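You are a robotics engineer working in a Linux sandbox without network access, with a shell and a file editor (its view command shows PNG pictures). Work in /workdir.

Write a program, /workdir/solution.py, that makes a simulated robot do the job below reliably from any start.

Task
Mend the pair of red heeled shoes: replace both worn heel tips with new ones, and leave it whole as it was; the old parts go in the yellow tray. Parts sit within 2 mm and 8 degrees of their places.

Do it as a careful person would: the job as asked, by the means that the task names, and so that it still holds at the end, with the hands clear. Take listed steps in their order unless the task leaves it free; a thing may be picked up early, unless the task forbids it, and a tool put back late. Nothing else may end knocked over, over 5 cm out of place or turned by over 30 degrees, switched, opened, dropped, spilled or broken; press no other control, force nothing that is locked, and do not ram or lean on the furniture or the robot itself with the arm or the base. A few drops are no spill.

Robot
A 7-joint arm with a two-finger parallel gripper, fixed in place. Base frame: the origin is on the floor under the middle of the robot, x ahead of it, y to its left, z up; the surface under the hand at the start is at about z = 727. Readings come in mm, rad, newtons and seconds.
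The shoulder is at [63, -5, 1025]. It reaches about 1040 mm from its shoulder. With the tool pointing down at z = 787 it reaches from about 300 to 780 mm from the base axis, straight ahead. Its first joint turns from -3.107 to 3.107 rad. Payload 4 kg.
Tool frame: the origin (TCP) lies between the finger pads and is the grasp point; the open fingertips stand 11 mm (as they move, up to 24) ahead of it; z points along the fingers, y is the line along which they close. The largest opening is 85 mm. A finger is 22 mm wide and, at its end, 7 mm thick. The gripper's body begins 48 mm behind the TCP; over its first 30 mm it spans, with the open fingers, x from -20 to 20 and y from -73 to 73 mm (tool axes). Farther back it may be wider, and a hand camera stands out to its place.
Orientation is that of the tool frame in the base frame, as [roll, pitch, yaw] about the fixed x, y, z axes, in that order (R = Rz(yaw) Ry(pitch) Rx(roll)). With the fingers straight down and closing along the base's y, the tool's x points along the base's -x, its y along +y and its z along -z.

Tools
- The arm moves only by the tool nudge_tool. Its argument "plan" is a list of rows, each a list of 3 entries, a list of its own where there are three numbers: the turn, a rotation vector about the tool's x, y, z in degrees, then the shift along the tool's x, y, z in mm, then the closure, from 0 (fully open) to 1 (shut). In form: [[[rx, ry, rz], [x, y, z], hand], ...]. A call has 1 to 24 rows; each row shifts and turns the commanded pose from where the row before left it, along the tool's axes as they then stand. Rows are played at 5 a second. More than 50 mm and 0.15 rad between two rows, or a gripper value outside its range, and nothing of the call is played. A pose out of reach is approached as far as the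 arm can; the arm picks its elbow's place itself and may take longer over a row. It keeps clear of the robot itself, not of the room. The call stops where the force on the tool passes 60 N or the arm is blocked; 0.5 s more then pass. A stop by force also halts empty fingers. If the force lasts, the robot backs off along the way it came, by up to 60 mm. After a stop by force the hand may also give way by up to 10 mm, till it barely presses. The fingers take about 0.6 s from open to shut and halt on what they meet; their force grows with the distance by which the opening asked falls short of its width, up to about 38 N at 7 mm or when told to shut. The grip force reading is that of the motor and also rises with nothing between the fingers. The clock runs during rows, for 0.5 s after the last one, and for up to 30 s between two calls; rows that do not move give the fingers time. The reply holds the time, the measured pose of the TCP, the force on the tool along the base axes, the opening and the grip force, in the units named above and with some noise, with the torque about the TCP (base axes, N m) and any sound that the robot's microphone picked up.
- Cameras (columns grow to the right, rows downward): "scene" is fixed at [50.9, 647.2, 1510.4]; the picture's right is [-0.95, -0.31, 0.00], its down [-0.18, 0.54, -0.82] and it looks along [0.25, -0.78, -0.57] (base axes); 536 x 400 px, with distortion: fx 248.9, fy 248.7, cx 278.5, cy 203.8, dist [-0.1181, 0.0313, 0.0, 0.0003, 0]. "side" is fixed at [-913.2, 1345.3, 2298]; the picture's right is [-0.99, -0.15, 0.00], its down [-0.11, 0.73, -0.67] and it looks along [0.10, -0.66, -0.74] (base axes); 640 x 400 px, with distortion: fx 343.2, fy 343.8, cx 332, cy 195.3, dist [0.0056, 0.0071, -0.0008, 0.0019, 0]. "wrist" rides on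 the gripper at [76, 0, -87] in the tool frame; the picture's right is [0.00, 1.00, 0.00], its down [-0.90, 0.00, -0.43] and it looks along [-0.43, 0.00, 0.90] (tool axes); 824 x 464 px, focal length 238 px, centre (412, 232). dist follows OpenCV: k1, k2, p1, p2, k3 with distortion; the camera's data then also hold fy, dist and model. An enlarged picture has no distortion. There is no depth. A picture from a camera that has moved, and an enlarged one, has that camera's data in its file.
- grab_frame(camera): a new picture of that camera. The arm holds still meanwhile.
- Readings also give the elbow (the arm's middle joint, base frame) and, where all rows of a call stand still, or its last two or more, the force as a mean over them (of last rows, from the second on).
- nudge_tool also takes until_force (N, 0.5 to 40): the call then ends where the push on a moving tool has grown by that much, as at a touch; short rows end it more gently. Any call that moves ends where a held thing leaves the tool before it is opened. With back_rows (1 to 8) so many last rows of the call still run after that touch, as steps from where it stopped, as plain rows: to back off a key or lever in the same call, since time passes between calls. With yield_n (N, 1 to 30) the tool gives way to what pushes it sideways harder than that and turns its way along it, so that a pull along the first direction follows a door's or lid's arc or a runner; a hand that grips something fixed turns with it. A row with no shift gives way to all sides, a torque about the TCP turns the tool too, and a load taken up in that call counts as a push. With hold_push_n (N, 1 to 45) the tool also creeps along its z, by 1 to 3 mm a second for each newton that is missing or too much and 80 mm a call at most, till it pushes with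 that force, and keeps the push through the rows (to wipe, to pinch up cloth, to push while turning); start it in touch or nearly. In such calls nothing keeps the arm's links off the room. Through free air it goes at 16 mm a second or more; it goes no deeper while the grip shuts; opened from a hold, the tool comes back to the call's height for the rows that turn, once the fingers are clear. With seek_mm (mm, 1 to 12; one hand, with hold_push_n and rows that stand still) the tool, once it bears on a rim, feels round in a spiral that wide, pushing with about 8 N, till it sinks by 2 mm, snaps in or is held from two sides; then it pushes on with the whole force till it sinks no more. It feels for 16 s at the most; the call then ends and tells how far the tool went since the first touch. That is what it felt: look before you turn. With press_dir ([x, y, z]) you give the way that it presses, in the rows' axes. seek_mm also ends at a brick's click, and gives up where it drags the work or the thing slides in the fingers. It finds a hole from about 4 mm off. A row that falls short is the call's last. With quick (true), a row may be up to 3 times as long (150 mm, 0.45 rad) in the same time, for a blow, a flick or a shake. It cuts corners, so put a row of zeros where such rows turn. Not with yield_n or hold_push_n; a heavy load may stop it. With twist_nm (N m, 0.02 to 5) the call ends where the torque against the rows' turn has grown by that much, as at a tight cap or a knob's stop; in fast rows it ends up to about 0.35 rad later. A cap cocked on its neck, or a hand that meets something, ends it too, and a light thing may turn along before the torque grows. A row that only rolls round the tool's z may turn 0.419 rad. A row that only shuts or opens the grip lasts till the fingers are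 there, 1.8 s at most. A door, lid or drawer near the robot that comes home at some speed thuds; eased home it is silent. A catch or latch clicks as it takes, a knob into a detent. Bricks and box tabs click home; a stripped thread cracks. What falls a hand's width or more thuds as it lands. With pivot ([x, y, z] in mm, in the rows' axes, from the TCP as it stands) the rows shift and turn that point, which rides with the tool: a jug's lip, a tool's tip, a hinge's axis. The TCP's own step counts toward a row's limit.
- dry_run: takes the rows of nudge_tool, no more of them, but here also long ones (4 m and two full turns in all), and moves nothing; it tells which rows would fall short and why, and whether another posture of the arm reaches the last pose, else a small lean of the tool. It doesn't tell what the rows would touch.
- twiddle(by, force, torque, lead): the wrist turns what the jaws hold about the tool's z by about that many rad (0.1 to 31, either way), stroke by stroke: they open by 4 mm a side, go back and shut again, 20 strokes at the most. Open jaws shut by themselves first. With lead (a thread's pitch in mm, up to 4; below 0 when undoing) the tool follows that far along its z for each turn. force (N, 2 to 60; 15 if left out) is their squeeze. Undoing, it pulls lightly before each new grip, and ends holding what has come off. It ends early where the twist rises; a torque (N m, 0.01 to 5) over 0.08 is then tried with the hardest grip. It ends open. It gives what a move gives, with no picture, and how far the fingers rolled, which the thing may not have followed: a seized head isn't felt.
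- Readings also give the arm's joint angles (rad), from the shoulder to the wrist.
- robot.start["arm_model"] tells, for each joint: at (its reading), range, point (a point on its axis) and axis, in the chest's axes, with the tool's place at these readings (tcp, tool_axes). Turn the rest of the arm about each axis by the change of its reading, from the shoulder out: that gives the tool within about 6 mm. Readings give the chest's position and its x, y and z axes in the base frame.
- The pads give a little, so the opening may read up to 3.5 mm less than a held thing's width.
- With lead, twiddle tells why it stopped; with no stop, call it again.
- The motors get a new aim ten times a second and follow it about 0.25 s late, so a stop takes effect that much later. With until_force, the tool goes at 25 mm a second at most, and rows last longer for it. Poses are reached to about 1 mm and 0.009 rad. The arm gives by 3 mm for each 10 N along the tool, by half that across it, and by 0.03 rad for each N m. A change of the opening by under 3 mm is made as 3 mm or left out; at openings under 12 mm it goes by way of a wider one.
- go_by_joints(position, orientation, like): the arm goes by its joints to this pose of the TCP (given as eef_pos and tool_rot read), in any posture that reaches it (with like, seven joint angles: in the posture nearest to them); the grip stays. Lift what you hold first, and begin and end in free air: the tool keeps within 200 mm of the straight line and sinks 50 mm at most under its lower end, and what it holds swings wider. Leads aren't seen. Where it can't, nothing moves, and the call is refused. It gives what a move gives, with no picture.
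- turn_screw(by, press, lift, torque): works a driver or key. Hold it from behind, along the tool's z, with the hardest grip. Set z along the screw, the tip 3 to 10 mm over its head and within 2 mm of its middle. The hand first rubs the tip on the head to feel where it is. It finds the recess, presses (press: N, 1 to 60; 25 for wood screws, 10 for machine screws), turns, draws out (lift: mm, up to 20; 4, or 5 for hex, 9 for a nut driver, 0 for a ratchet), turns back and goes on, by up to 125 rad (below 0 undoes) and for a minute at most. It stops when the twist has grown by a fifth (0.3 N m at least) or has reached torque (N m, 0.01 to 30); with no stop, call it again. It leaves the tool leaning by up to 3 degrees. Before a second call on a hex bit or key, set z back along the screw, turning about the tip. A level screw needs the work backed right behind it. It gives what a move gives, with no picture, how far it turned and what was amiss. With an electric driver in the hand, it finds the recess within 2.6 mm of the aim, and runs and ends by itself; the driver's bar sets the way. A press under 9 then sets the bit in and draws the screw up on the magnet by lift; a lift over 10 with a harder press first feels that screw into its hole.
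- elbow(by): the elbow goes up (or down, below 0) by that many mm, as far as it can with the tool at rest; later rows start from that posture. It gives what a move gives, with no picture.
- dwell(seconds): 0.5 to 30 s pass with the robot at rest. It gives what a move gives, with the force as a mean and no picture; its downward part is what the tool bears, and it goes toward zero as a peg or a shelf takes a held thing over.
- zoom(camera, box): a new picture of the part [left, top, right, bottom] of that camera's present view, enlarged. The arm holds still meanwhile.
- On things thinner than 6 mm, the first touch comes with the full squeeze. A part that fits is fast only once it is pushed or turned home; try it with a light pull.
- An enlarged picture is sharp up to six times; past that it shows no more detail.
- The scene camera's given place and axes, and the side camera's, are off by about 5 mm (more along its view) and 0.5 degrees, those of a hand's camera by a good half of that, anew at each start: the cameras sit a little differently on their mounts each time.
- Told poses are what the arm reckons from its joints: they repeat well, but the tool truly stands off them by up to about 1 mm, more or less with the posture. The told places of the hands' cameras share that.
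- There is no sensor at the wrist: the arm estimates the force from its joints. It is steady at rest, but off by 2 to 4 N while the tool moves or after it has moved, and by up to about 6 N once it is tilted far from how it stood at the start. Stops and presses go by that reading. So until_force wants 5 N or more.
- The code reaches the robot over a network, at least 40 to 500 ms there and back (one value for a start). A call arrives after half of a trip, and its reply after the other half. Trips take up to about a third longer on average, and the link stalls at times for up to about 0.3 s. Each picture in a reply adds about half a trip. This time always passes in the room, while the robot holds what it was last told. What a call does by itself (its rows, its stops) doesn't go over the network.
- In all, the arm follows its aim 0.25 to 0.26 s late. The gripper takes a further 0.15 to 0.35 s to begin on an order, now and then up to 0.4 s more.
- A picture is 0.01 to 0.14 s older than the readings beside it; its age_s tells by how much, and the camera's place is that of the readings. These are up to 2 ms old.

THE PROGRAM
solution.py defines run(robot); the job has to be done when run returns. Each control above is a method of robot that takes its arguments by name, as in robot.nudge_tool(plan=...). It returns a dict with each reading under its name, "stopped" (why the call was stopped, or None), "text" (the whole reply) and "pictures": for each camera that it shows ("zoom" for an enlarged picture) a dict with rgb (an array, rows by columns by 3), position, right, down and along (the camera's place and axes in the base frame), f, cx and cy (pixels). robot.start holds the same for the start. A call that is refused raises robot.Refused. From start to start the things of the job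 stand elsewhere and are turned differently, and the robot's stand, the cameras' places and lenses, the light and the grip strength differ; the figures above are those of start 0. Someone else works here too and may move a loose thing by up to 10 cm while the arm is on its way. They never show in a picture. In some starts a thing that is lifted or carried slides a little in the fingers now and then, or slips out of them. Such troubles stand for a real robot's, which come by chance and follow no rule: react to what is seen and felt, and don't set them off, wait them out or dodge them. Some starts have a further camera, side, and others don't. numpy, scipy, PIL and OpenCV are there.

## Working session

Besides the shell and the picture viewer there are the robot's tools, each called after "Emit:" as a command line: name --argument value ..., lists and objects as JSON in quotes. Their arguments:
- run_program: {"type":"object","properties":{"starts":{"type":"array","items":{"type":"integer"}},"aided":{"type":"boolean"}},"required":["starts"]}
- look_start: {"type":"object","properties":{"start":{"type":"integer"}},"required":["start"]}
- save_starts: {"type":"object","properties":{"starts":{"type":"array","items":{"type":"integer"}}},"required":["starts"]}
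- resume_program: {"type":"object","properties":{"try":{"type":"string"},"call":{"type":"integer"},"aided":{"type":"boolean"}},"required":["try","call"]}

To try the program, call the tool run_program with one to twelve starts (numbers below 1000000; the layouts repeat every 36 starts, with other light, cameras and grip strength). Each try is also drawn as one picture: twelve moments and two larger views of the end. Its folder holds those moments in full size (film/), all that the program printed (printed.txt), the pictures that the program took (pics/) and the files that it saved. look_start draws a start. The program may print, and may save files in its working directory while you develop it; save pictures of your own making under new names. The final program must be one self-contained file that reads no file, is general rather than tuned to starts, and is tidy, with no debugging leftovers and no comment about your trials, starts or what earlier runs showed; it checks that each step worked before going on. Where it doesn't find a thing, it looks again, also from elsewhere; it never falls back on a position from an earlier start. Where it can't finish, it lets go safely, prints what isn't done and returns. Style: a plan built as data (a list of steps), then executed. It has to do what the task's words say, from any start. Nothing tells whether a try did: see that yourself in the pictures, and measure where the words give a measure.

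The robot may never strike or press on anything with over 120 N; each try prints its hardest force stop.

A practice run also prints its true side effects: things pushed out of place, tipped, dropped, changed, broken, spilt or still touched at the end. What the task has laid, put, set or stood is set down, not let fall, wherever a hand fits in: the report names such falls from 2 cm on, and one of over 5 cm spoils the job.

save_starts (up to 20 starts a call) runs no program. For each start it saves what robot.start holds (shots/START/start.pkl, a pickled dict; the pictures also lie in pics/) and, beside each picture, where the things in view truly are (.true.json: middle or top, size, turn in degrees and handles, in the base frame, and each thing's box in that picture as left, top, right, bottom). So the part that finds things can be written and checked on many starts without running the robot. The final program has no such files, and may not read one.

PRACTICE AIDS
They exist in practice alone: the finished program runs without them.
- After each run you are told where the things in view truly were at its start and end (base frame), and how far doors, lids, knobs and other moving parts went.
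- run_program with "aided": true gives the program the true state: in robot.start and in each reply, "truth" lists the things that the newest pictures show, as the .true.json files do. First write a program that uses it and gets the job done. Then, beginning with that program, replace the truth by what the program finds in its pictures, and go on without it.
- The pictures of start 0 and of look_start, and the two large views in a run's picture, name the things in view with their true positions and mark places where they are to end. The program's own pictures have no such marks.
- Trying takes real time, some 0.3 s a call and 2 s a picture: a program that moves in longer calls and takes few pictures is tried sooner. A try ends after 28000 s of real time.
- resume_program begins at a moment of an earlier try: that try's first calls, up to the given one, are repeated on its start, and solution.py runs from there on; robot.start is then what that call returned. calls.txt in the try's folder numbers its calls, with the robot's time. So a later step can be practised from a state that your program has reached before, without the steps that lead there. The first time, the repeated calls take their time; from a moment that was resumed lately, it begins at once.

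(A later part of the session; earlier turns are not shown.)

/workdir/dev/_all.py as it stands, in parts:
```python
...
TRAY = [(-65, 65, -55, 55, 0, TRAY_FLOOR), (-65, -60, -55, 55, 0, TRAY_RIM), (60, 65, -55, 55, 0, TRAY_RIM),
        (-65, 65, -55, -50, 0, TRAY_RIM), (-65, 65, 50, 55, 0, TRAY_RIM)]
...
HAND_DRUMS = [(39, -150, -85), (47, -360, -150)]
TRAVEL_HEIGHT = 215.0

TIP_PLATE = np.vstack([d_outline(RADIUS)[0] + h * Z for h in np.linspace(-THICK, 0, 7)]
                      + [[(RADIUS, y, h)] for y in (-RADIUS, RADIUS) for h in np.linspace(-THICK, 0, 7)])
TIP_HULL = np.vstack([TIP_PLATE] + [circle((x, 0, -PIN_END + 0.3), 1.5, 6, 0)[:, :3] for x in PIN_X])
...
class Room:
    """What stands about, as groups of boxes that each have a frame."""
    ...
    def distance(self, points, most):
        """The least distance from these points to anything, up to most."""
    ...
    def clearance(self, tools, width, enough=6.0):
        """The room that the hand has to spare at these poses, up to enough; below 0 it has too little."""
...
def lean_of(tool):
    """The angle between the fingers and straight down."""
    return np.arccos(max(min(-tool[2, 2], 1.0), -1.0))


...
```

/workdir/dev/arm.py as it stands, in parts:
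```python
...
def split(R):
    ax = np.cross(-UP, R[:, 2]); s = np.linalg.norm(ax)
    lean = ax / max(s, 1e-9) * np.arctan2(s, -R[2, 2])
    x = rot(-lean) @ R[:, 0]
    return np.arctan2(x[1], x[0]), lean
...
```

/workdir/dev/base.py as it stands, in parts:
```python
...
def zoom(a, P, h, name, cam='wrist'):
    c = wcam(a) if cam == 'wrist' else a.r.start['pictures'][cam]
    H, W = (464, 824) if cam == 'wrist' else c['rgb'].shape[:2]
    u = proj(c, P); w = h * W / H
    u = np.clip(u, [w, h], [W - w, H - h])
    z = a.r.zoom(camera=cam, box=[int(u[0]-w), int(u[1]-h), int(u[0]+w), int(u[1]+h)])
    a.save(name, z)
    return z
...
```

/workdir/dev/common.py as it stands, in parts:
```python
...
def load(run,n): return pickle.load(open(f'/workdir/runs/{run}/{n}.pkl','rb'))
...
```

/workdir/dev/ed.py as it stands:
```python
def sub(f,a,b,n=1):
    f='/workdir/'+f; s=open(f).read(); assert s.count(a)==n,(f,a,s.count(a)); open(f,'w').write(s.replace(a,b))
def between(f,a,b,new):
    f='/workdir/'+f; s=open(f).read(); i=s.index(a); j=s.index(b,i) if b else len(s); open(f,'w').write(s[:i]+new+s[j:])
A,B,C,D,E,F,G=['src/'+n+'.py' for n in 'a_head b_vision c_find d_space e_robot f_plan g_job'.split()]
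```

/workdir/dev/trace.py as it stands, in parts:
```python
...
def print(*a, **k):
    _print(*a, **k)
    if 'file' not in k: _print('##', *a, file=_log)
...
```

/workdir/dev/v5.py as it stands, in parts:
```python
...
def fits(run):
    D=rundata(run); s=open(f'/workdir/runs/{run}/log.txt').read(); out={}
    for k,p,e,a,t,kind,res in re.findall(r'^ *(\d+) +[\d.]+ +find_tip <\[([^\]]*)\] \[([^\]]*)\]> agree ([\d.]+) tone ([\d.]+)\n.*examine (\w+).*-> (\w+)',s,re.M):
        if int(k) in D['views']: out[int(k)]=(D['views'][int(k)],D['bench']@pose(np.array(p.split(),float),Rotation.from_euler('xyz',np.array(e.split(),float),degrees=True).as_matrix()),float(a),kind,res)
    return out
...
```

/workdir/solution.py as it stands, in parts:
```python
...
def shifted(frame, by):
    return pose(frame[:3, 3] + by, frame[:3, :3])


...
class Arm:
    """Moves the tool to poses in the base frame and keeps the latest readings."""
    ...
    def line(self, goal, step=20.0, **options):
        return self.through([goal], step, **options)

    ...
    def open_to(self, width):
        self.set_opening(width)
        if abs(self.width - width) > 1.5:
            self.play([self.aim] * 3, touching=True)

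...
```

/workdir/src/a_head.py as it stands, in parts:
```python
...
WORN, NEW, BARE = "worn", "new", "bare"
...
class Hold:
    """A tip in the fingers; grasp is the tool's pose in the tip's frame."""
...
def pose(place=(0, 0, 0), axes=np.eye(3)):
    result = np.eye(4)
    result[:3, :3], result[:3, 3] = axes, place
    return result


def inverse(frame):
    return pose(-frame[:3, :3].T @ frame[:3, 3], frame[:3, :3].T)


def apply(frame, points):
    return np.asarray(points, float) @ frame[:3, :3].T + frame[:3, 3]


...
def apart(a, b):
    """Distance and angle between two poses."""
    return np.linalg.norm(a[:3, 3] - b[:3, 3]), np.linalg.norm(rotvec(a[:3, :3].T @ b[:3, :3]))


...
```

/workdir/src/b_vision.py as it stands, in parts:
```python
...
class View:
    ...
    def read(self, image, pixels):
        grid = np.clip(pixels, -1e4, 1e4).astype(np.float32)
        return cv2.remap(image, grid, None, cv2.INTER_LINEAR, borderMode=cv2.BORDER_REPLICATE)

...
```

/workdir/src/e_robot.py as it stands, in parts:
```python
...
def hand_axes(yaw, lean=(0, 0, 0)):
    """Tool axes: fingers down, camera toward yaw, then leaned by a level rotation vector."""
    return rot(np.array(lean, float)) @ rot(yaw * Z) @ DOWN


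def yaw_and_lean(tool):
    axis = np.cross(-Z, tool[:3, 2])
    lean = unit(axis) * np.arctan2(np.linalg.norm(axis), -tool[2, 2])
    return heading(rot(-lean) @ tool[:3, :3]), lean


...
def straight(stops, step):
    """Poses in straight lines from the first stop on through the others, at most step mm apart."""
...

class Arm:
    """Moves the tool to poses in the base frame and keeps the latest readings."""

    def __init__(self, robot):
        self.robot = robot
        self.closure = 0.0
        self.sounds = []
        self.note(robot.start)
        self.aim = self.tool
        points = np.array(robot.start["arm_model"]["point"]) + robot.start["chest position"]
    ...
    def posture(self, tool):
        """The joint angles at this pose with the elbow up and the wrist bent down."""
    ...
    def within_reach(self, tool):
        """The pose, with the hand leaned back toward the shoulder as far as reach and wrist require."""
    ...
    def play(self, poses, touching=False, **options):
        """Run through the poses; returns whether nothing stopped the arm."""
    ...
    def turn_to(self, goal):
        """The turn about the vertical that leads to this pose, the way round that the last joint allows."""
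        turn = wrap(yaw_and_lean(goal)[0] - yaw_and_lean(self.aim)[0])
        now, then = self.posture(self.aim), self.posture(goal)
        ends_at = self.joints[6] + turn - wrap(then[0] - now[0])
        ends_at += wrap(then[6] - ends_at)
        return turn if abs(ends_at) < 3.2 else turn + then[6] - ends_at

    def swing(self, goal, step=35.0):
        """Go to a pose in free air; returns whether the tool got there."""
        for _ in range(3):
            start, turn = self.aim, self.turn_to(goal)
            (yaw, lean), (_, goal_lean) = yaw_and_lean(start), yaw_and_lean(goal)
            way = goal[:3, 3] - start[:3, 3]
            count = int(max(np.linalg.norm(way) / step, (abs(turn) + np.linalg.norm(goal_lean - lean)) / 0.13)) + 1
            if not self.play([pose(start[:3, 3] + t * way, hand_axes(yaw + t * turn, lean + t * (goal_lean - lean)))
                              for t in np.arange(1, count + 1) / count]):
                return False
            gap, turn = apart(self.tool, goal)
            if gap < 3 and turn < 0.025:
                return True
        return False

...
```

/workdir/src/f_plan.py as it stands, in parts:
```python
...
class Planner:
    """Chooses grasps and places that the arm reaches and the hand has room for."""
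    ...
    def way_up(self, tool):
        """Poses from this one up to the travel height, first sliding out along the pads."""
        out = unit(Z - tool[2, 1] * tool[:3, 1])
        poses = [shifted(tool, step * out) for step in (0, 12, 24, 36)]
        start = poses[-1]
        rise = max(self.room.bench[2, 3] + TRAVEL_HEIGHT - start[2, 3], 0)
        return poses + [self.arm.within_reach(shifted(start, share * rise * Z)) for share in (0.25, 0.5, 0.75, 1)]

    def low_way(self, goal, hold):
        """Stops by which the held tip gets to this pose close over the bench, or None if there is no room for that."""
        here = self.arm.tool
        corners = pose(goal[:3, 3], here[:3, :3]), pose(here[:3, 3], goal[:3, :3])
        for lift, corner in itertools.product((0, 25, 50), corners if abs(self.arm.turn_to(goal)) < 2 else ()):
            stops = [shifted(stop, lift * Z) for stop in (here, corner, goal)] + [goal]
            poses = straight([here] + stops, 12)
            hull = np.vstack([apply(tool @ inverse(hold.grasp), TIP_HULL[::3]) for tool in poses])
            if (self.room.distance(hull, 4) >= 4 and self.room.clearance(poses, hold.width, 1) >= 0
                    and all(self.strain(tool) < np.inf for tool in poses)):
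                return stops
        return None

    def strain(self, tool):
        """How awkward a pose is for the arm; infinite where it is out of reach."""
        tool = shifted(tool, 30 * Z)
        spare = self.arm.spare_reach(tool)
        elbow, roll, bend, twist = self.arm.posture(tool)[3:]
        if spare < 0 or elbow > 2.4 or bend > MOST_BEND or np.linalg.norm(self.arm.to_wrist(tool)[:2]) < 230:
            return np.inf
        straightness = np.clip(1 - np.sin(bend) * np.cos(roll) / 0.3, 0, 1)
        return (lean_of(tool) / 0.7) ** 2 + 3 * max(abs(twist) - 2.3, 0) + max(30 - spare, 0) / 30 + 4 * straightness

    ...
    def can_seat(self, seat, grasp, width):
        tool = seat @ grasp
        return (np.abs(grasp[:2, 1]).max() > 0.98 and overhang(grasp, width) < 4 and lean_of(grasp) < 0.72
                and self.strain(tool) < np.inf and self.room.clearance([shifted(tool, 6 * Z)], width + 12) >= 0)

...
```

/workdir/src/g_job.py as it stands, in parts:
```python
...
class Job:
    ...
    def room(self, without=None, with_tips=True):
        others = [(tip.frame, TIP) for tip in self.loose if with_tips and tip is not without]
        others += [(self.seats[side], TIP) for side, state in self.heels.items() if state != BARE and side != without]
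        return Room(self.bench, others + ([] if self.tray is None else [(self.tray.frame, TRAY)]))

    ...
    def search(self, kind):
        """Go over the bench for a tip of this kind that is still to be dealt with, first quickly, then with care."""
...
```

Emit:
resume_program --try "040_start82" --call 92

```text
start 82: the program ran to its end; ended at 149 s after 6 calls; force stops 0; side effects: ht tip0 is still touched; picture: runs/044_start82/film.png
truly, at the start (base frame, mm): black heel tip middle [495.0, 87.0, 737.0], turned -102.0 degrees; black heel tip middle [589.0, 222.0, 739.0], turned 80.0 degrees; worn heel tip middle [555.0, 51.0, 868.0], turned -1.0 degrees; worn heel tip middle [557.0, 155.0, 868.0], turned -1.0 degrees; scrap top [574.0, -98.0, 732.0], turned -91.0 degrees; yellow tray middle [574.0, -98.0, 742.0], turned -91.0 degrees
truly, at the end (base frame, mm): black heel tip middle [495.0, 87.0, 914.0], turned -101.0 degrees; black heel tip middle [557.0, 155.0, 868.0], turned -1.0 degrees; worn heel tip middle [602.0, -98.0, 742.0], turned -1.0 degrees; worn heel tip middle [542.0, -97.0, 742.0], turned -1.0 degrees; scrap top [574.0, -98.0, 732.0], turned -91.0 degrees; yellow tray middle [574.0, -98.0, 742.0], turned -91.0 degrees; blue centre cleat middle [506.0, 421.0, 747.0], turned -91.0 degrees; short orange stud middle [507.0, 467.0, 748.0], turned -91.0 degrees
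[487.9  86.6 763.1] 33.5
True None [488.   87.  799.3] [] 33.5
True None [488.2  86.3 869.5] [] 33.5
True None [487.8  86.8 940.1] [] 33.5
```

```bash
cd /workdir && cat > dev/exp8.py <<'EOF'

def run(robot):
    arm = Arm(robot)
    arm.open_to(0); print(arm.tool[:3, 3], arm.width)
    robot.zoom(camera='wrist', box=[322, 250, 502, 370])
    for k in range(4):
        r = robot.dwell(seconds=1); print(r['grip_width'], r['gripper_force'], r['contact_force'])
    robot.zoom(camera='wrist', box=[322, 250, 502, 370])
    for k in range(12):
        ok = arm.line(shifted(arm.aim, (5 if k < 10 else 60) * Z), 20)
        print(ok, arm.stopped, arm.tool[:3, 3], arm.sounds, arm.width)
        robot.zoom(camera='wrist', box=[322, 250, 502, 370])
        if not ok: break
    robot.grab_frame(camera='wrist')
    robot.dwell(seconds=1)
EOF
(cat src/[a-f]_*.py dev/exp8.py) > solution.py
```

```text
(no output)
```

Emit:
resume_program --try "040_start82" --call 92

```text
start 82: the program ran to its end; ended at 167 s after 33 calls; force stops 0; side effects: ht tip0 is still touched; picture: runs/045_start82/film.png
truly, at the start (base frame, mm): black heel tip middle [495.0, 87.0, 737.0], turned -102.0 degrees; black heel tip middle [589.0, 222.0, 739.0], turned 80.0 degrees; worn heel tip middle [555.0, 51.0, 868.0], turned -1.0 degrees; worn heel tip middle [557.0, 155.0, 868.0], turned -1.0 degrees; scrap top [574.0, -98.0, 732.0], turned -91.0 degrees; yellow tray middle [574.0, -98.0, 742.0], turned -91.0 degrees
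truly, at the end (base frame, mm): black heel tip middle [495.0, 88.0, 906.0], turned -101.0 degrees; black heel tip middle [557.0, 155.0, 868.0], turned -1.0 degrees; worn heel tip middle [602.0, -98.0, 742.0], turned -1.0 degrees; worn heel tip middle [542.0, -97.0, 742.0], turned -1.0 degrees; scrap top [574.0, -98.0, 732.0], turned -91.0 degrees; yellow tray middle [574.0, -98.0, 742.0], turned -91.0 degrees; blue centre cleat middle [506.0, 421.0, 747.0], turned -91.0 degrees; short orange stud middle [507.0, 467.0, 748.0], turned -91.0 degrees
[488.4  86.5 763.3] 32.8
32.8 42.5 [-1.0, -1.4, 2.9]
32.8 43.4 [-1.0, -1.3, 2.9]
32.8 43.0 [-1.1, -1.3, 2.9]
32.8 42.8 [-0.9, -1.1, 3.1]
True None [487.9  86.8 767.8] [] 32.8
True None [487.4  86.6 772.6] [] 32.8
True None [487.7  86.4 777.7] [] 32.8
True None [487.7  86.4 783.4] [] 32.8
True None [488.2  87.  787.7] [] 32.8
True None [487.7  86.6 792.7] [] 32.8
True None [487.6  86.6 797.4] [] 32.8
True None [488.2  86.6 802.6] [] 32.8
True None [487.8  86.5 807.3] [] 32.8
True None [487.9  87.3 812.4] [] 32.8
True None [488.1  86.8 873.3] [] 32.8
True None [487.2  86.9 932.7] [] 32.8
```

```bash
cd /workdir && python - <<'EOF'
import re,glob,numpy as np
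for f in sorted(glob.glob('runs/*/log.txt')):
    L=open(f).read().splitlines()
    for i,l in enumerate(L):
        if ' DROP ' in l:
            p=np.array(re.search(r'<\[([^\]]*)\]',l).group(1).split(),float)
            for m in L[i+1:i+40]:
                k=re.search(r'search -> Tip\(new,<\[([^\]]*)\]',m)
                if k:
                    q=np.array(k.group(1).split(),float); print(f[5:16],p,(q-p)[:2].round(),round(np.linalg.norm((q-p)[:2]))); break
# start positions of new tips in the bench frame
P=[]
for f in sorted(glob.glob('runs/0[234][0-9]_*/log.txt')):
    if f[5:8] not in('027','035','036','040'): continue
    s=open(f).read()
    P+= [np.array(m.split(),float) for m in re.findall(r'close_on new <\[([^\]]*)\]',s)][:4]
P=np.array(P); print(len(P)); print(np.histogram(P[:,0],np.arange(-100,200,20)))
for p in P[P[:,0]<-35]: print(p[:2].round(),end=' ')
EOF
```

```text
023_start1/ [-48.1 122.2  83.8] [-40. -47.] 62
023_start1/ [  31.2 -308.3   71.2] [  0. -54.] 54
023_start1/ [ -54.6 -285.5   97.6] [-16.  34.] 38
023_start1/ [135.2 200.6  95.2] [-163.   33.] 166
023_start16 [  17.7 -203.2   86.1] [-22. -34.] 41
023_start16 [  73.8 -219.6  106.7] [ -77. -114.] 138
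023_start16 [  -8.3 -241.9  102.9] [40.  6.] 40
023_start7/ [ -16.  -223.5   87.6] [39. -5.] 39
023_start7/ [  64.2 -238.7  101.7] [-12.  67.] 68
023_start9/ [  32.1 -161.3   81.8] [12. -6.] 13
023_start9/ [-17.8 180.8  91.7] [-23.  52.] 56
023_start9/ [  33.2 -308.2   81.5] [ 40. -24.] 47
023_start9/ [ -41.1 -181.2   96.7] [43.  1.] 43
026_start16 [ 23.2 164.6  93.5] [110.   2.] 110
026_start16 [ 32.5 275.7  85.9] [ 36. -50.] 62
026_start16 [ 75.5 216.3  78.5] [-42. -16.] 45
026_start2/ [ -45.5 -157.9   84.7] [ 60. -26.] 66
026_start2/ [  49.8 -219.8   95.8] [-56.   8.] 56
026_start30 [ -58.4 -270.8   98.7] [  9. -80.] 80
026_start30 [-25.3 205.8  82.9] [-15.  48.] 50
026_start30 [  62.2 -245.6   94.4] [ 16. -18.] 24
026_start30 [ 30.7 177.7 107.5] [74. -9.] 74
026_start7/ [122.9 155.5 107.7] [-31. 131.] 135
114
(array([ 6, 36,  6,  7,  7,  9, 14,  4,  4,  4,  5,  9,  2,  1]), array([-100,  -80,  -60,  -40,  -20,    0,   20,   40,   60,   80,  100,
        120,  140,  160,  180]))
[-69.  98.] [-79.  84.] [-70.  34.] [-66.  62.] [-86. 128.] [-86.   0.] [-77.  78.] [-68. -17.] [-67. 181.] [-62. -39.] [-54.  41.] [-76.  79.] [-62.  -5.] [-64. 242.] [-70. -68.] [-84.  49.] [-55.  88.] [-72. 193.] [-65. 245.] [-72. -40.] [-42. 248.] [-49. 123.] [-74. -46.] [-58. 237.] [-61.  50.] [-39. 232.] [-42. 246.] [-62.  93.] [-64. 239.] [-65. -65.] [-65. -87.] [-65. 244.] [-69. 121.] [-68. -60.] [-66. -69.] [-95. 179.] [-68.  84.] [-62. -66.] [ -62. -325.] [-70.  98.] [-77.  84.] [-72.  33.] [-64.  62.] [-83. 127.] [-84.   1.] [-78.  78.] [-66. -15.] [-68. 180.] [-61. -31.] 
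```

```bash
cd /workdir && grep -n "pins missed" -B16 -A48 runs/040_start83/log.txt | cut -c1-330 | sed 's/  */ /g'; ./sm 040
```

```text
116-109 204.6 grasp_for 0.00 46.00 <[ -29.2 -327.9 35.7] [ 179. 2. -155.]> [ 3. 0. 15.9] lean 0 yaw -0 0.0s
117-109 204.6 approach <[ -29.2 -327.9 35.7] [ 179. 2. -155.]>
118-112 216.1 find_tip <[ -26.3 -326.1 19.9] [ 0. -0. -155.]> agree 0.95 tone 4.43
119-112 216.1 examine new [ -26.1 -326. 15.5] 0.50 (<[ -26.2 -326.2 20. ] [ -1. 2. -155.]>) -> Tip(new,<[ -26.3 -326.1 19.9] [ 0. -0. -155.]>)
120-113 218.7 close_on new <[ -26.3 -326.1 19.9] [ 0. -0. -155.]> <[ -29. -327.4 35.8] [-180. -0. -155.]> 34.00
121-116 223.9 held [-3.1 -0.4 16.3] [-0. -0.1 -0. ] w 32.5
122-118 226.1 find_held moved (0.45, 0.01) agree 0.89
123-118 226.1 measure_held -> True
124-118 226.1 held [-3.1 0. 16.3] [-0.2 -0.5 0.1] w 32.5
125-118 226.1 insert -1
126-121 235.4 read_heel -1 -> (bare, <[ -0.2 -52.1 149.5] [-0. -0. 0.]>)
127-122 235.4 find_held moved (0.57, 0.01) agree 0.90
128-122 235.4 measure_held -> True
129-122 235.4 held [-3.5 0.1 16.7] [-0.1 0.2 -0.2] w 32.5
130-124 257.0 ! None [] F [ 0.4 -1.4 9. ] w 34.1 <[ 4. -53.7 176.6] [-180. -1. -1.]> aim z 4.75 
131-124 257.0 SEEK ['mean force: [0.25, -0.54, 8.64]', 'the tool went since the first touch: [0.5, -1.2, 0.0]'] <[ 4. -53.7 176.6] [-180. -1. -1.]> F [ 0.4 -1.4 9. ]
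132:## Trying again: the pins missed the holes.
133-125 258.7 fit_new_tip -1
134-125 258.7 insert -1
135-128 262.2 read_heel -1 -> (bare, <[ -0.3 -52.2 149.6] [ 0. -0. -0.]>)
136-129 262.2 find_held moved (4.69, 0.03) agree 0.91
137-129 262.2 measure_held -> True
138-129 262.2 held [-0.7 -0. 12.9] [-0. -1.7 -0.1] w 34.1
139-131 273.1 ! stopped in row 3: it sank and bears again, or is held from two sides; the commanded pose i [] F [-1.3 -1.5 3.8] w 34.1 <[ 3.4 -52.5 164.7] [-180. 1. -0.]> aim z 12.42 
140-131 273.1 SEEK ['mean force: [-1.78, -1.55, 13.97]', 'the tool went since the first touch: [2.2, 0.2, -11.9]', 'stopped in row 3: it sank and bears again, or is held from two sides; the commanded pose is now the measured one'] <[ 3.4 -52.5 164.7] [-180. 1. -0.]> F [-1.3 -1.5 3.8]
141-133 277.3 press_home -1
142-134 279.4 approach <[ 0. -52. 174.] [180. 0. 0.]>
143-138 286.8 ! None ['heard: snap'] F [-1.1 -1.2 11.5] w 0.0 <[ 0.8 -51.8 175. ] [180. 0. -0.]> aim z 0.10 
144-142 291.8 read_heel -1 -> (new, <[ 1. -52.1 152.2] [ 0. -0. -0.]>)
145-## Trying again: the new tip does not sit on the heel.
146-142 291.8 fit_new_tip -1
147-142 291.8 press_home -1
148-142 291.8 approach <[ 0. -52. 174.] [180. 0. 0.]>
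149-146 300.0 ! None [] F [-2.7 0.1 10.7] w 0.0 <[ 0.1 -51.5 175.2] [180. -0. -0.]> aim z 0.10 
150-147 301.5 ! None [] F [-4.3 -0.1 14.7] w 0.0 <[ -0.1 -51.4 175. ] [180. -0. -0.]> aim z -3.70 
151-148 303.2 ! None [] F [-7.2 -0.7 19.6] w 0.0 <[ -0.6 -51.6 174.2] [-180. -0. -0.]> aim z -6.90 
152-149 304.7 ! None [] F [-9.5 -0.8 25.6] w 0.0 <[ -0.6 -51.6 173.7] [-180. -0. -0.]> aim z -10.40 
153-150 306.2 ! None [] F [-11.1 -0.9 31.1] w 0.0 <[ -0.6 -51.6 173.7] [-180. -0. -0.]> aim z -14.40 
154-151 307.8 ! None [] F [-12.7 -1.2 36.6] w 0.0 <[ -0.6 -51.6 173.7] [-180. -1. -0.]> aim z -18.40 
155-152 309.2 ! None [] F [-13.7 -1.3 40.7] w 0.0 <[ -0.6 -51.6 173.7] [-180. -1. -0.]> aim z -22.40 
156-153 310.6 ! None [] F [-15.3 -1.6 44.4] w 0.0 <[ -0.6 -51.6 173.7] [-180. -1. -0.]> aim z -26.40 
157-154 311.9 ! None [] F [-16.1 -1.7 47.4] w 0.0 <[ -0.6 -51.6 173.7] [-180. -1. -0.]> aim z -29.19 
158-155 313.2 ! None [] F [-16.7 -1.7 48.9] w 0.0 <[ -0.6 -51.6 173.7] [-180. -1. -0.]> aim z -30.87 
159-156 314.5 ! None [] F [-17.5 -1.9 51.4] w 0.0 <[ -0.6 -51.6 173.7] [-180. -1. -0.]> aim z -32.37 
160-160 320.9 read_heel -1 -> (new, <[ 0.2 -52.1 149.7] [-0. 0. 0.]>)
161-162 323.5 locate_tray -> view
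162-162 323.5 tray <[ 22. -200. 0.] [0. 0. 0.]> 1.0 0.44271457
163-163 323.5 find_tip <[ 50.5 -201. 22.4] [-0. 0. 0.]> agree 0.96 tone 5.07
164-163 323.5 examine worn [ 50. -200. 14.] -> Tip(worn,<[ 50.4 -201. 23.5] [-0. 0. 0.]>)
165-164 323.5 find_tip <[ -9.9 -200.5 20. ] [ 0. -0. -0.]> agree 0.94 tone 5.07
166-164 323.5 examine worn [ -4. -198. 14.] -> Tip(worn,<[ -9.5 -200.5 23.5] [ 0. -0. -0.]>)
167-164 323.5 count_in_tray 2 -> 2
168-164 323.5 empty_hand
169-164 323.5 clear_hand
170-## Both heels have new tips, and the worn ones are in the yellow tray.
72 snap 2 thud 0 press 0 lay 0 stretch 1 elbow 0 short 0 maxF 2.7 z ['149.6', '149.7'] misfit 0.01 held []
73 snap 1 thud 3 press 0 lay 1 stretch 0 elbow 0 short 0 maxF 23.2 z ['150.'] misfit 0.03 held []
74 snap 2 thud 0 press 0 lay 0 stretch 0 elbow 0 short 0 maxF 21.3 z ['149.9', '150.'] misfit 0.08 held []
75 snap 2 thud 0 press 0 lay 0 stretch 0 elbow 0 short 0 maxF 25.6 z ['149.9', '149.8'] misfit 0.02 held []
76 snap 2 thud 0 press 0 lay 0 stretch 0 elbow 0 short 0 maxF 24.9 z ['149.7', '149.3'] misfit 0.01 held []
77 snap 2 thud 0 press 0 lay 0 stretch 0 elbow 0 short 0 maxF 26.0 z ['150.6', '149.1'] misfit 0.01 held []
78 snap 2 thud 0 press 0 lay 0 stretch 0 elbow 0 short 0 maxF 24.2 z ['150.8', '149.7'] misfit 0.00 held []
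79 snap 2 thud 0 press 0 lay 1 stretch 0 elbow 0 short 0 maxF 20.6 z ['149.5', '149.4'] misfit 0.02 held []
80 snap 2 thud 0 press 1 lay 1 stretch 0 elbow 0 short 0 maxF 24.3 z ['150.', '149.2'] misfit 0.01 held [('8.97', '0.28', '0.30'), ('11.93', '0.20', '0.31')]
81 snap 1 thud 3 press 0 lay 0 stretch 0 elbow 0 short 0 maxF 22.8 z ['149.2'] misfit 0.01 held []
82 snap 1 thud 3 press 0 lay 0 stretch 0 elbow 0 short 0 maxF 3.8 z ['150.7'] misfit 0.03 held []
83 snap 2 thud 0 press 2 lay 1 stretch 0 elbow 1 short 0 maxF 51.4 z ['149.4', '152.2', '149.7'] misfit 0.01 held [('4.69', '0.03', '0.91')]
```

```bash
cd /workdir && grep -n "agree 0.30" -B8 -A50 runs/040_start80/log.txt | cut -c1-250 | sed 's/  */ /g' | grep -v "look_closely\|search"; head -12 runs/040_start72/log.txt | cut -c1-200
```

```text
62- 61 93.3 pick_up Tip(new,<[ 28.7 123. 17.4] [ 37. -6. -116.]>) <[ 0. 52. 149.8] [0. 0. 0.]>
63- 61 93.3 grasp_for 14.07 53.16 <[ 27.5 123.4 27.5] [-177. 25. 113.]> [1.2 5. 8.8] lean 24 yaw -129 20.3s
64- 61 93.3 approach <[ 27.5 123.4 27.5] [-177. 25. 113.]>
65- 64 124.1 find_tip <[ 28.1 123.4 17.6] [ 37. -6. -116.]> agree 0.83 tone 3.91
66- 64 124.1 examine new [ 31. 121.5 13.8] 0.50 (<[ 28.7 123. 17.4] [ 37. -6. -116.]>) -> Tip(new,<[ 28.1 123.4 17.6] [ 37. -6. -116.]>)
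67- 64 124.1 close_on new <[ 28.1 123.4 17.6] [ 37. -6. -116.]> <[ 26.8 123.8 27.7] [-178. 25. 112.]> 41.16
68- 67 129.8 ! None [] F [-7.3 4.4 23.1] w 12.0 <[ 28.7 132.9 42.2] [-179. 25. 112.]> aim z -13.80 
69- 67 129.8 held [ 2.7 -3.4 26. ] [ -3.6 28.6 127.2] w 12.0
70: 69 132.3 find_held moved (8.97, 0.28) agree 0.30
71- 69 132.3 measure_held -> False
72- 69 132.3 held [ 2.7 -3.4 26. ] [ -3.6 28.6 127.2] w 11.3
73- 69 132.3 lay_aside <[ 0. 52. 149.8] [0. 0. 0.]>
74- 69 132.3 place_on_bench 1.29 24.00 <[ 13.8 229.6 43.8] [-158. -7. 65.]> 0.4s
75- 70 138.6 set_down <[ 13.8 229.6 43.8] [-158. -7. 65.]>
76- 71 138.6 find_held moved (11.93, 0.20) agree 0.31
77- 71 138.6 measure_held -> False
78- 71 138.6 held [ 2.7 -3.4 26. ] [ -3.6 28.6 127.2] w 11.3
80- 78 150.8 find_tip <[ 27.1 267.8 17.1] [ -36. -0. -138.]> agree 0.91 tone 4.23
81- 78 150.8 examine new [ 26. 268. 14.] -> Tip(new,<[ 27.1 267.8 17.1] [ -36. -0. -138.]>)
83- 80 153.2 find_tip <[ 27.2 267.8 17.1] [ -35. 1. -139.]> agree 0.91 tone 4.38
84- 80 153.2 examine new [ 25.4 269.8 13.5] 0.69 (<[ 27.1 267.8 17.1] [ -36. -0. -138.]>) -> Tip(new,<[ 27.2 267.8 17.1] [ -35. 1. -139.]>)
85- 82 153.2 find_tip <[ 14.9 235.3 21.2] [ 12. 20. -138.]> agree 0.91 tone 4.33
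86- 82 153.2 examine new [ 14. 234. 14.] -> Tip(new,<[ 14.9 235.3 21.2] [ 12. 20. -138.]>)
89- 82 153.2 pick_up Tip(new,<[ 14.9 235.3 21.2] [ 12. 20. -138.]>) <[ 0. 52. 149.8] [0. 0. 0.]>
90- 82 153.2 grasp_for 4.58 46.00 <[ 8.1 233.7 35.4] [-168. 15. -139.]> [ 1. -0. 15.8] lean 5 yaw 0 0.1s
91- 82 153.2 approach <[ 8.1 233.7 35.4] [-168. 15. -139.]>
92- 85 164.1 find_tip <[ 15.2 235.5 21.1] [ 11. 19. -137.]> agree 0.94 tone 4.26
93- 85 164.1 examine new [ 16.6 235.6 17.1] 0.50 (<[ 14.9 235.3 21.2] [ 12. 20. -138.]>) -> Tip(new,<[ 15.2 235.4 21.2] [ 11. 19. -137.]>)
94- 85 164.1 close_on new <[ 15.2 235.4 21.2] [ 11. 19. -137.]> <[ 8.9 233.5 35.6] [-170. 14. -138.]> 34.00
95- 88 169.6 held [-2.1 -0.4 15.4] [ 0. 5.1 -0. ] w 32.9
96- 90 171.6 find_held moved (0.83, 0.01) agree 0.90
97- 90 171.6 measure_held -> True
98- 90 171.6 held [-2.5 0.1 14.8] [ 0.6 4.9 -0.4] w 32.9
99- 90 171.6 insert 1
100- 93 180.3 read_heel 1 -> (bare, <[ -0. 52. 149.4] [-0. -0. 0.]>)
101- 94 180.3 find_held moved (0.04, 0.02) agree 0.89
102- 94 180.3 measure_held -> True
103- 94 180.3 held [-2.4 0.1 14.8] [ 1.3 5.8 -0.8] w 32.9
104- 96 190.6 ! stopped in row 3: it sank and bears again, or is held from two sides; the commanded pose i [] F [-1.8 -2.1 0.4] w 34.1 <[ 0.5 53.1 162.6] [178. -7. 0.]> aim z 16.74 
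105- 96 190.6 SEEK ['mean force: [-0.86, -1.09, 13.71]', 'the tool went since the first touch: [-1.0, -0.1, -12.5]', 'stopped in row 3: it sank and bears again, or is held from two sides; the commanded pose is now the measured one'] <[ 0.5 53.
106- 98 194.6 press_home 1
107- 99 196.4 approach <[ 0. 52. 174.] [180. 0. 0.]>
108-102 202.0 ! stopped in row 10: the force on the tool changed by as much as was asked; the commanded po [] F [0.4 0.5 1. ] w 0.0 <[ 0.1 52.4 175.2] [180. 0. 0.]> aim z 34.85 
109-104 204.8 ! None [] F [-2.1 -2.3 13.6] w 0.0 <[ -0. 52.5 174.9] [180. 0. 0.]> aim z -3.70 
110-105 206.2 ! None ['heard: snap'] F [-5.6 -3.5 19.5] w 0.0 <[ -0.4 52.1 174.1] [180. 0. 0.]> aim z -6.90 
111-109 210.9 read_heel 1 -> (new, <[ 0.2 52.1 150. ] [-0. 0. 0.]>)
112-109 210.9 fit_new_tip -1
114-112 213.6 find_tip <[ 27. 267.9 16.7] [ -35. 1. -139.]> agree 0.92 tone 4.35
115-112 213.6 examine new [ 24. 270. 14.] -> Tip(new,<[ 27. 267.9 16.9] [ -35. 1. -139.]>)
117-113 213.6 find_tip <[ 27. 267.9 16.6] [ -35. 1. -139.]> agree 0.92 tone 4.34
118-113 213.6 examine new [ 25.4 269.9 13.2] 0.69 (<[ 27. 267.9 16.9] [ -35. 1. -139.]>) -> Tip(new,<[ 27. 267.9 16.9] [ -35. 1. -139.]>)
  0    0.0 find_shoes
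 15   19.6     read_heel 1 view -> (worn, <[  0.   52.  149.8] [0. 0. 0.]>)
 15   19.6     read_heel -1 view -> (worn, <[  0.  -52.  149.8] [0. 0. 0.]>)
 15   19.6   measure_shoes <[-0.4 -0.2  0.3] [0. 0. 0.]> -> True
 15   19.6 bench [487.6 138.6 727.1] 3.0 (<[  0.   52.  149.8] [0. 0. 0.]>, <[  0.  -52.  149.8] [0. 0. 0.]>) {1: 'worn', -1: 'worn'} pale 4.997453212738037 mount [-2.4  1.9 -3.9]
 15   19.6 remove_worn_tip 1
 15   19.6     stretch
 19   33.2   locate_tray -> view
 19   33.2     tray <[  22. -200.    0.] [0. 0. 0.]> 1.0 0.53910387
 19   33.2   pull_off 1
 19   33.2     grasp_to_pull 0.00 46.00 <[  3.   52.  165.7] [180.   0.   0.]> [ 3.   0.  15.9] lean 0 yaw -0 0.0s
 19   33.2     approach <[  3.   52.  165.7] [180.   0.   0.]>
```

```bash
cd /workdir/dev && cp -r ../src ../src_040 && python - <<'EOF'
from ed import *
between(F, '    def low_way(self, goal, hold):', '    def strain(self, tool):', '''    def has_room(self, poses, hold):
        """Whether the hand and the tip that it holds can pass through these poses."""
        hull = np.vstack([apply(tool @ inverse(hold.grasp), TIP_HULL[::3]) for tool in poses])
        return (self.room.distance(hull, 4) >= 4 and all(self.strain(tool) < np.inf for tool in poses)
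                and self.room.clearance(poses, hold.width, 1.5) >= 1.5)

    def low_way(self, goal, hold):
        """Stops by which the held tip gets to this pose close over the bench, or None if there is no room for that."""
        here = self.arm.tool
        corners = pose(goal[:3, 3], here[:3, :3]), pose(here[:3, 3], goal[:3, :3])
        for lift, corner in itertools.product((0, 25, 50), corners if abs(self.arm.turn_to(goal)) < 2 else ()):
            stops = [shifted(stop, lift * Z) for stop in (here, corner, goal)] + [goal]
            if self.has_room(straight([here] + stops, 12), hold):
                return stops
        return None

    def way_inland(self, hold):
        """Stops by which the tip just gripped gets well away from the bench's edges, as low as there is room for."""
        bench, way = self.room.bench, self.way_up(self.arm.tool)
        here = apply(inverse(bench), way[0][:3, 3])[:2]
        shifts = sorted(INLAND - here, key=np.linalg.norm)
        for level, (dx, dy), bend, lift in itertools.product(range(1, len(way)), shifts, (0, 0.6, 1), (0, 24)):
            corner = shifted(way[level], bend * dy * bench[:3, 1])
            goal = self.arm.within_reach(shifted(way[level], bench[:3, :3] @ (dx, dy, lift)))
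            stops = [corner, shifted(corner, lift * Z), goal]
            if self.has_room(straight([way[level]] + stops, 12), hold):
                return way[1:level + 1] + stops
        return way[1:4]

    def height_to_turn(self, goal, hold):
        """The lowest pose over this place at which the hand has room to turn as the goal stands."""
        for lift in np.arange(0, TRAVEL_HEIGHT, 20):
            start = shifted(self.arm.tool, lift * Z)
            if self.has_room(arc(start, pose(start[:3, 3], goal[:3, :3]), self.arm.turn_to(goal)), hold):
                return start
        return None

''')
sub(D, 'TRAVEL_HEIGHT = 215.0\n', 'TRAVEL_HEIGHT = 215.0\nINLAND = np.array([(60, 215), (60, -230)])  # points of the bench from which a tip that falls does not reach an edge\n')
sub(E, '''class Arm:
''', '''def arc(start, goal, turn):
    """Poses on to the goal, with this turn about the vertical on the way."""
    (yaw, lean), (_, goal_lean) = yaw_and_lean(start), yaw_and_lean(goal)
    way = goal[:3, 3] - start[:3, 3]
    count = int(max(np.linalg.norm(way) / 35, (abs(turn) + np.linalg.norm(goal_lean - lean)) / 0.13)) + 1
    return [pose(start[:3, 3] + t * way, hand_axes(yaw + t * turn, lean + t * (goal_lean - lean)))
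            for t in np.arange(1, count + 1) / count]


class Arm:
''')
between(E, '    def swing(self, goal, step=35.0):', '            gap, turn = apart(self.tool, goal)\n            if gap < 3', '''    def swing(self, goal):
        """Go to a pose in free air; returns whether the tool got there."""
        for _ in range(3):
            if not self.play(arc(self.aim, goal, self.turn_to(goal))):
                return False
''')
EOF
cat common.py; ls ../shots | head -40 | tr '\n' ' '
```

```text
import pickle, glob, sys, os, time, json
from PIL import Image
src=''.join(open(f).read() for f in sorted(glob.glob('/workdir/src/[a-z]_*.py')))
open('/workdir/dev/_all.py','w').write(src)
exec(compile(src,'/workdir/dev/_all.py','exec'))
np.set_printoptions(precision=2, suppress=True, linewidth=200)
def load(run,n): return pickle.load(open(f'/workdir/runs/{run}/{n}.pkl','rb'))
def pic(r):
    p=r['pictures']; return p.get('zoom') or p.get('wrist')
CAM=pose([75.98,-.87,-86.15],rot(rotvec(np.array([[0,1,0],[-.9026,0,-.4304],[-.4304,0,.9026]]).T)))
def draw(view,model,frame,im=None,col=None):
    im=view.rgb.copy() if im is None else im
    rows=model(apply(inverse(frame),view.eye))
    for u,r in zip(view.project(apply(frame,rows[:,:3])),rows):
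        if np.abs(u).max()<5000: cv2.circle(im,(int(u[0]*16),int(u[1]*16)),16,col or [(255,0,0),(0,255,255),(255,255,0),(0,255,0)][int(r[7])],-1,cv2.LINE_AA,4)
    return im
def show(ims,nc,name='a',k=1):
    h=max(i.shape[0] for i in ims); w=max(i.shape[1] for i in ims)
    M=np.zeros((h*((len(ims)+nc-1)//nc),w*nc,3),np.uint8)
    for i,im in enumerate(ims): M[(i//nc)*h:(i//nc)*h+im.shape[0],(i%nc)*w:(i%nc)*w+im.shape[1]]=im
    if k!=1: M=cv2.resize(M,None,fx=k,fy=k,interpolation=cv2.INTER_AREA)
    Image.fromarray(M).save(f'/workdir/v/{name}.png')
def fmt(T): return f'{T[:3,3]} rpy {Rotation.from_matrix(T[:3,:3]).as_euler("xyz",degrees=True)}'
def unpack(e):
    F,f,c,png=e; v=View(dict(position=F[:3,3],right=F[:3,0],down=F[:3,1],along=F[:3,2],f=f,cx=c[0]+.5,cy=c[1]+.5,rgb=cv2.imdecode(png,1))); return v
def data(run):
    D=pickle.load(open(f'/workdir/runs/{run}/data.pkl','rb'))
    return {k:(unpack(e) if isinstance(e,tuple) else e) for k,e in D.items()}
def wire(view,F,boxes,im=None,col=(0,255,0)):
    im=(255*(view.rgb/255.)**.7).astype('u1') if im is None else im
    for b in boxes:
        C=np.array(list(itertools.product(b[0:2],b[2:4],b[4:6])),float)
        for i in range(8):
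            for k in (1,2,4):
                if not i&k:
                    P=apply(F,np.linspace(C[i],C[i|k],30)); P=P[(P-view.eye)@view.frame[:3,2]>20]
                    if len(P)>1: cv2.polylines(im,[(view.project(P)*16).astype('i4')],False,col,1,cv2.LINE_AA,4)
    return im
def rundata(run):
    D=pickle.load(open(f'/workdir/runs/{run}/data.pkl','rb')); V={}
    for k,e in D['views'].items():
        v=unpack(e[:4]); v.tool,v.width,v.args=e[4:]; V[k]=v
    D['views']=V; return D
def bright(im,g=.6): return (255*(im/255.)**g).astype('u1')
0 1 10 11 12 13 14 15 16 17 18 19 2 20 21 22 23 24 25 26 27 28 29 3 30 31 32 33 34 35 4 5 6 7 8 9 
```

```bash
cd /workdir/dev && cat > v20.py <<'EOF'
exec(open('common.py').read())
import re, types
start=pickle.load(open('/workdir/shots/0/start.pkl','rb'))
def P(m): return pose(np.array(m[0].split(),float),Rotation.from_euler('xyz',np.array(m[1].split(),float),degrees=True).as_matrix())
out=[]
for f in sorted(glob.glob('/workdir/runs/0[34][056]_*/log.txt')):
    if f.split('/')[3][:3] not in('035','036','040'): continue
    D=pickle.load(open(f.replace('log.txt','data.pkl'),'rb')); B=D['bench']
    for l in open(f):
        if 'close_on new' in l:
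            tip,tool=[B@P(m) for m in re.findall(r'<\[([^\]]*)\] \[([^\]]*)\]>',l)]; w=float(l.split()[-1])-1.5
            arm=Arm(types.SimpleNamespace(start=start)); arm.tool=arm.aim=tool; arm.joints=arm.posture(tool)
            pl=Planner(arm,Room(B,[(D['tray'],TRAY)])); h=Hold(NEW,inverse(tip)@tool,w)
            t=time.time(); way=pl.way_inland(h); t=time.time()-t
            W=np.array([apply(inverse(B),s[:3,3]) for s in [tool]+way])
            arm.tool=arm.aim=way[-1]; arm.joints=arm.posture(way[-1]); g=D['seats'][1]@h.grasp
            t2=time.time(); s=pl.height_to_turn(g,h) if pl.can_seat(D['seats'][1],h.grasp,w) else 0; t2=time.time()-t2
            out.append((W[0,0],f"{f.split('/')[3][9:]} {W[0].round()} lean {np.degrees(lean_of(tool)):.0f} lvl {W[-3,2]-W[0,2]:.0f} corner {W[-3,1]:.0f} end {W[-1].round()} turn at {s if s is None or s is 0 else round(s[2,3]-B[2,3])} {t:.1f} {t2:.1f}"))
for o in sorted(out): print(re.sub(r'\.(?=[ \]])','',re.sub(' +',' ',o[1])))
EOF
python -W ignore v20.py
```

```text
69 [-95 179 35] lean 0 lvl 12 corner 179 end [ 60 215 71] turn at 71 0.0 0.0
51 [-87 47 36] lean 10 lvl 12 corner 148 end [ 60 215 72] turn at 92 0.0 0.0
78 [-87 0 36] lean 0 lvl 36 corner 129 end [ 60 215 72] turn at 72 0.2 0.0
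77 [-83 127 35] lean 0 lvl 12 corner 127 end [ 60 215 71] turn at 71 0.0 0.0
81 [-82 78 36] lean 10 lvl 12 corner 160 end [ 60 215 72] turn at 72 0.0 0.0
74 [-81 88 36] lean 5 lvl 12 corner 88 end [ 60 215 72] turn at 92 0.0 0.0
48 [-80 78 36] lean 10 lvl 12 corner 160 end [ 60 215 72] turn at 92 0.0 0.0
56 [-79 -45 35] lean 15 lvl 12 corner -156 end [ 60 -230 71] turn at 71 0.0 0.0
54 [-79 194 37] lean 10 lvl 12 corner 194 end [ 60 215 73] turn at None 0.0 0.0
54 [-77 -37 36] lean 15 lvl 12 corner -153 end [ 60 -230 72] turn at 72 0.0 0.0
75 [-75 31 36] lean 14 lvl 72 corner 143 end [ 59 216 107] turn at 107 0.3 0.0
61 [-73 -69 35] lean 15 lvl 12 corner -166 end [ 60 -230 71] turn at 71 0.0 0.0
48 [-73 5 27] lean 45 lvl 12 corner 131 end [ 60 215 63] turn at 143 0.0 0.1
50 [-72 -70 36] lean 15 lvl 24 corner -166 end [ 60 -230 84] turn at 84 0.1 0.0
77 [-72 66 36] lean 15 lvl 12 corner 155 end [ 60 215 72] turn at 92 0.0 0.0
83 [-72 -35 36] lean 20 lvl 12 corner 215 end [ 60 215 48] turn at 0 0.1 0.0
83 [-71 178 33] lean 20 lvl 12 corner 178 end [ 60 215 69] turn at None 0.0 0.0
73 [-71 99 35] lean 14 lvl 12 corner 170 end [ 60 216 71] turn at 71 0.0 0.0
70 [-71 87 36] lean 10 lvl 12 corner 87 end [ 60 215 72] turn at 92 0.0 0.0
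63 [-71 -89 35] lean 15 lvl 12 corner 215 end [ 60 215 47] turn at 107 0.1 0.1
66 [-71 -61 35] lean 15 lvl 12 corner 215 end [ 60 215 47] turn at 47 0.1 0.0
68 [-69 -73 32] lean 24 lvl 24 corner -168 end [ 61 -231 80] turn at 80 0.1 0.0
64 [-69 121 36] lean 0 lvl 12 corner 121 end [ 60 215 72] turn at 72 0.0 0.0
58 [-68 53 32] lean 29 lvl 36 corner -116 end [ 60 -230 92] turn at None 0.2 0.0
82 [-68 -16 35] lean 15 lvl 12 corner -146 end [ 60 -231 71] turn at 71 0.0 0.0
61 [-66 236 33] lean 20 lvl 12 corner 236 end [ 60 215 45] turn at 105 0.0 0.0
64 [-63 242 36] lean 0 lvl 12 corner 242 end [ 60 215 48] turn at 48 0.0 0.0
54 [-62 244 36] lean 0 lvl 12 corner 244 end [ 60 215 48] turn at 48 0.0 0.0
61 [-61 101 32] lean 15 lvl 12 corner 101 end [ 58 215 67] turn at 0 0.0 0.0
71 [-61 -72 32] lean 20 lvl 23 corner -174 end [ 60 -237 79] turn at 0 0.1 0.0
53 [-60 87 32] lean 24 lvl 24 corner 164 end [ 60 215 56] turn at 56 0.1 0.0
71 [ -59 -327 36] lean 0 lvl 12 corner -327 end [ 60 -230 72] turn at 72 0.0 0.0
50 [-56 236 32] lean 37 lvl 73 corner 235 end [ 59 214 129] turn at 129 0.3 0.0
57 [-53 237 32] lean 25 lvl 12 corner 237 end [ 60 215 44] turn at 44 0.0 0.0
56 [-48 125 36] lean 5 lvl 12 corner 125 end [ 60 215 72] turn at 72 0.0 0.0
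60 [-42 246 36] lean 0 lvl 12 corner 246 end [ 60 215 48] turn at 68 0.0 0.0
55 [-42 245 36] lean 0 lvl 12 corner 245 end [ 60 215 48] turn at 48 0.0 0.0
59 [-40 231 36] lean 10 lvl 12 corner 231 end [ 60 215 72] turn at 132 0.0 0.0
76 [-34 255 36] lean 0 lvl 12 corner 255 end [ 60 215 48] turn at 48 0.0 0.0
67 [-34 166 49] lean 15 lvl 12 corner 166 end [ 60 215 61] turn at 121 0.0 0.0
83 [ -29 -327 36] lean 0 lvl 12 corner -327 end [ 60 -230 72] turn at 72 0.0 0.0
75 [-17 260 36] lean 0 lvl 12 corner 260 end [ 60 215 48] turn at 48 0.0 0.0
67 [-16 128 34] lean 20 lvl 72 corner 129 end [ 53 215 105] turn at 0 0.2 0.0
58 [ -4 236 35] lean 15 lvl 12 corner 236 end [ 60 215 47] turn at 127 0.0 0.0
73 [ -0 230 31] lean 29 lvl 24 corner 230 end [ 60 215 79] turn at 79 0.1 0.0
50 [ -0 243 36] lean 0 lvl 12 corner 243 end [ 60 215 48] turn at 48 0.0 0.0
79 [ 1 228 31] lean 31 lvl 36 corner 228 end [ 60 215 91] turn at 91 0.2 0.0
79 [ 3 284 35] lean 15 lvl 12 corner 284 end [ 60 215 47] turn at 0 0.0 0.0
71 [ 3 230 36] lean 5 lvl 12 corner 230 end [ 60 215 48] turn at None 0.0 0.0
72 [ 7 258 36] lean 0 lvl 12 corner 258 end [ 60 215 48] turn at 88 0.0 0.0
50 [ 8 199 36] lean 24 lvl 12 corner 199 end [ 60 215 48] turn at 0 0.0 0.0
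80 [ 9 234 36] lean 17 lvl 12 corner 235 end [ 59 217 47] turn at 47 0.0 0.0
53 [ 13 250 35] lean 10 lvl 12 corner 250 end [ 60 215 47] turn at 127 0.0 0.0
59 [ 14 213 37] lean 13 lvl 12 corner 216 end [ 60 218 49] turn at 49 0.0 0.0
60 [ 22 298 35] lean 20 lvl 12 corner 298 end [ 60 215 47] turn at None 0.0 0.0
52 [ 24 249 35] lean 0 lvl 12 corner 249 end [ 60 215 47] turn at 87 0.0 0.0
73 [ 25 138 36] lean 23 lvl 24 corner 138 end [ 60 215 84] turn at 0 0.1 0.0
80 [ 27 124 28] lean 25 lvl 24 corner 124 end [ 61 215 76] turn at 0 0.1 0.0
57 [ 28 130 31] lean 25 lvl 73 corner 129 end [ 64 214 127] turn at 0 0.2 0.0
82 [ 31 129 36] lean 14 lvl 36 corner 129 end [ 57 215 96] turn at 96 0.1 0.0
80 [ 32 262 31] lean 30 lvl 110 corner 262 end [ 60 215 141] turn at 141 0.3 0.0
70 [ 32 279 36] lean 15 lvl 36 corner 279 end [ 60 215 96] turn at None 0.2 0.0
55 [ 33 270 36] lean 10 lvl 12 corner 270 end [ 60 215 48] turn at 108 0.0 0.0
51 [ 38 212 37] lean 13 lvl 12 corner 212 end [ 60 215 49] turn at 49 0.0 0.0
49 [ 43 280 35] lean 20 lvl 12 corner 280 end [ 60 215 47] turn at 127 0.0 0.0
57 [ 49 257 36] lean 5 lvl 12 corner 257 end [ 60 215 48] turn at 48 0.0 0.0
71 [ 56 220 36] lean 15 lvl 12 corner 220 end [ 60 215 48] turn at 0 0.0 0.0
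59 [ 58 128 28] lean 30 lvl 111 corner 127 end [ 63 214 139] turn at 0 0.2 0.0
65 [ 69 247 36] lean 0 lvl 12 corner 247 end [ 60 215 48] turn at 88 0.0 0.0
81 [ 70 255 35] lean 15 lvl 12 corner 255 end [ 60 215 47] turn at 47 0.0 0.0
69 [ 77 252 35] lean 5 lvl 12 corner 252 end [ 60 215 47] turn at 87 0.0 0.0
72 [ 87 212 34] lean 15 lvl 12 corner 212 end [ 60 215 70] turn at 130 0.0 0.0
79 [ 93 277 36] lean 20 lvl 72 corner 277 end [ 60 215 132] turn at 132 0.2 0.0
58 [107 193 32] lean 3 lvl 12 corner 192 end [ 60 215 68] turn at 0 0.0 0.0
63 [109 191 35] lean 15 lvl 144 corner 189 end [ 62 213 179] turn at 179 0.3 0.0
78 [110 148 36] lean 15 lvl 12 corner 188 end [ 60 215 72] turn at 112 0.0 0.0
62 [113 232 36] lean 0 lvl 12 corner 232 end [ 60 215 48] turn at 88 0.0 0.0
62 [116 134 36] lean 30 lvl 12 corner 135 end [ 60 215 72] turn at 132 0.0 0.0
66 [124 137 27] lean 45 lvl 74 corner 183 end [ 60 215 101] turn at 101 0.1 0.0
49 [124 165 36] lean 20 lvl 12 corner 165 end [ 60 215 72] turn at 72 0.0 0.0
74 [126 149 36] lean 20 lvl 24 corner 149 end [ 60 215 84] turn at 124 0.1 0.0
76 [129 249 35] lean 0 lvl 12 corner 249 end [ 60 215 47] turn at 47 0.0 0.0
65 [129 276 35] lean 20 lvl 12 corner 276 end [ 60 215 47] turn at None 0.0 0.0
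52 [136 172 36] lean 5 lvl 24 corner 172 end [ 60 215 84] turn at 84 0.1 0.0
68 [144 254 35] lean 20 lvl 72 corner 254 end [ 60 215 131] turn at 131 0.2 0.0
64 [150 139 36] lean 30 lvl 72 corner 139 end [ 60 215 132] turn at 0 0.2 0.0
53 [172 149 34] lean 21 lvl 71 corner 150 end [ 50 215 105] turn at 0 0.2 0.0
```

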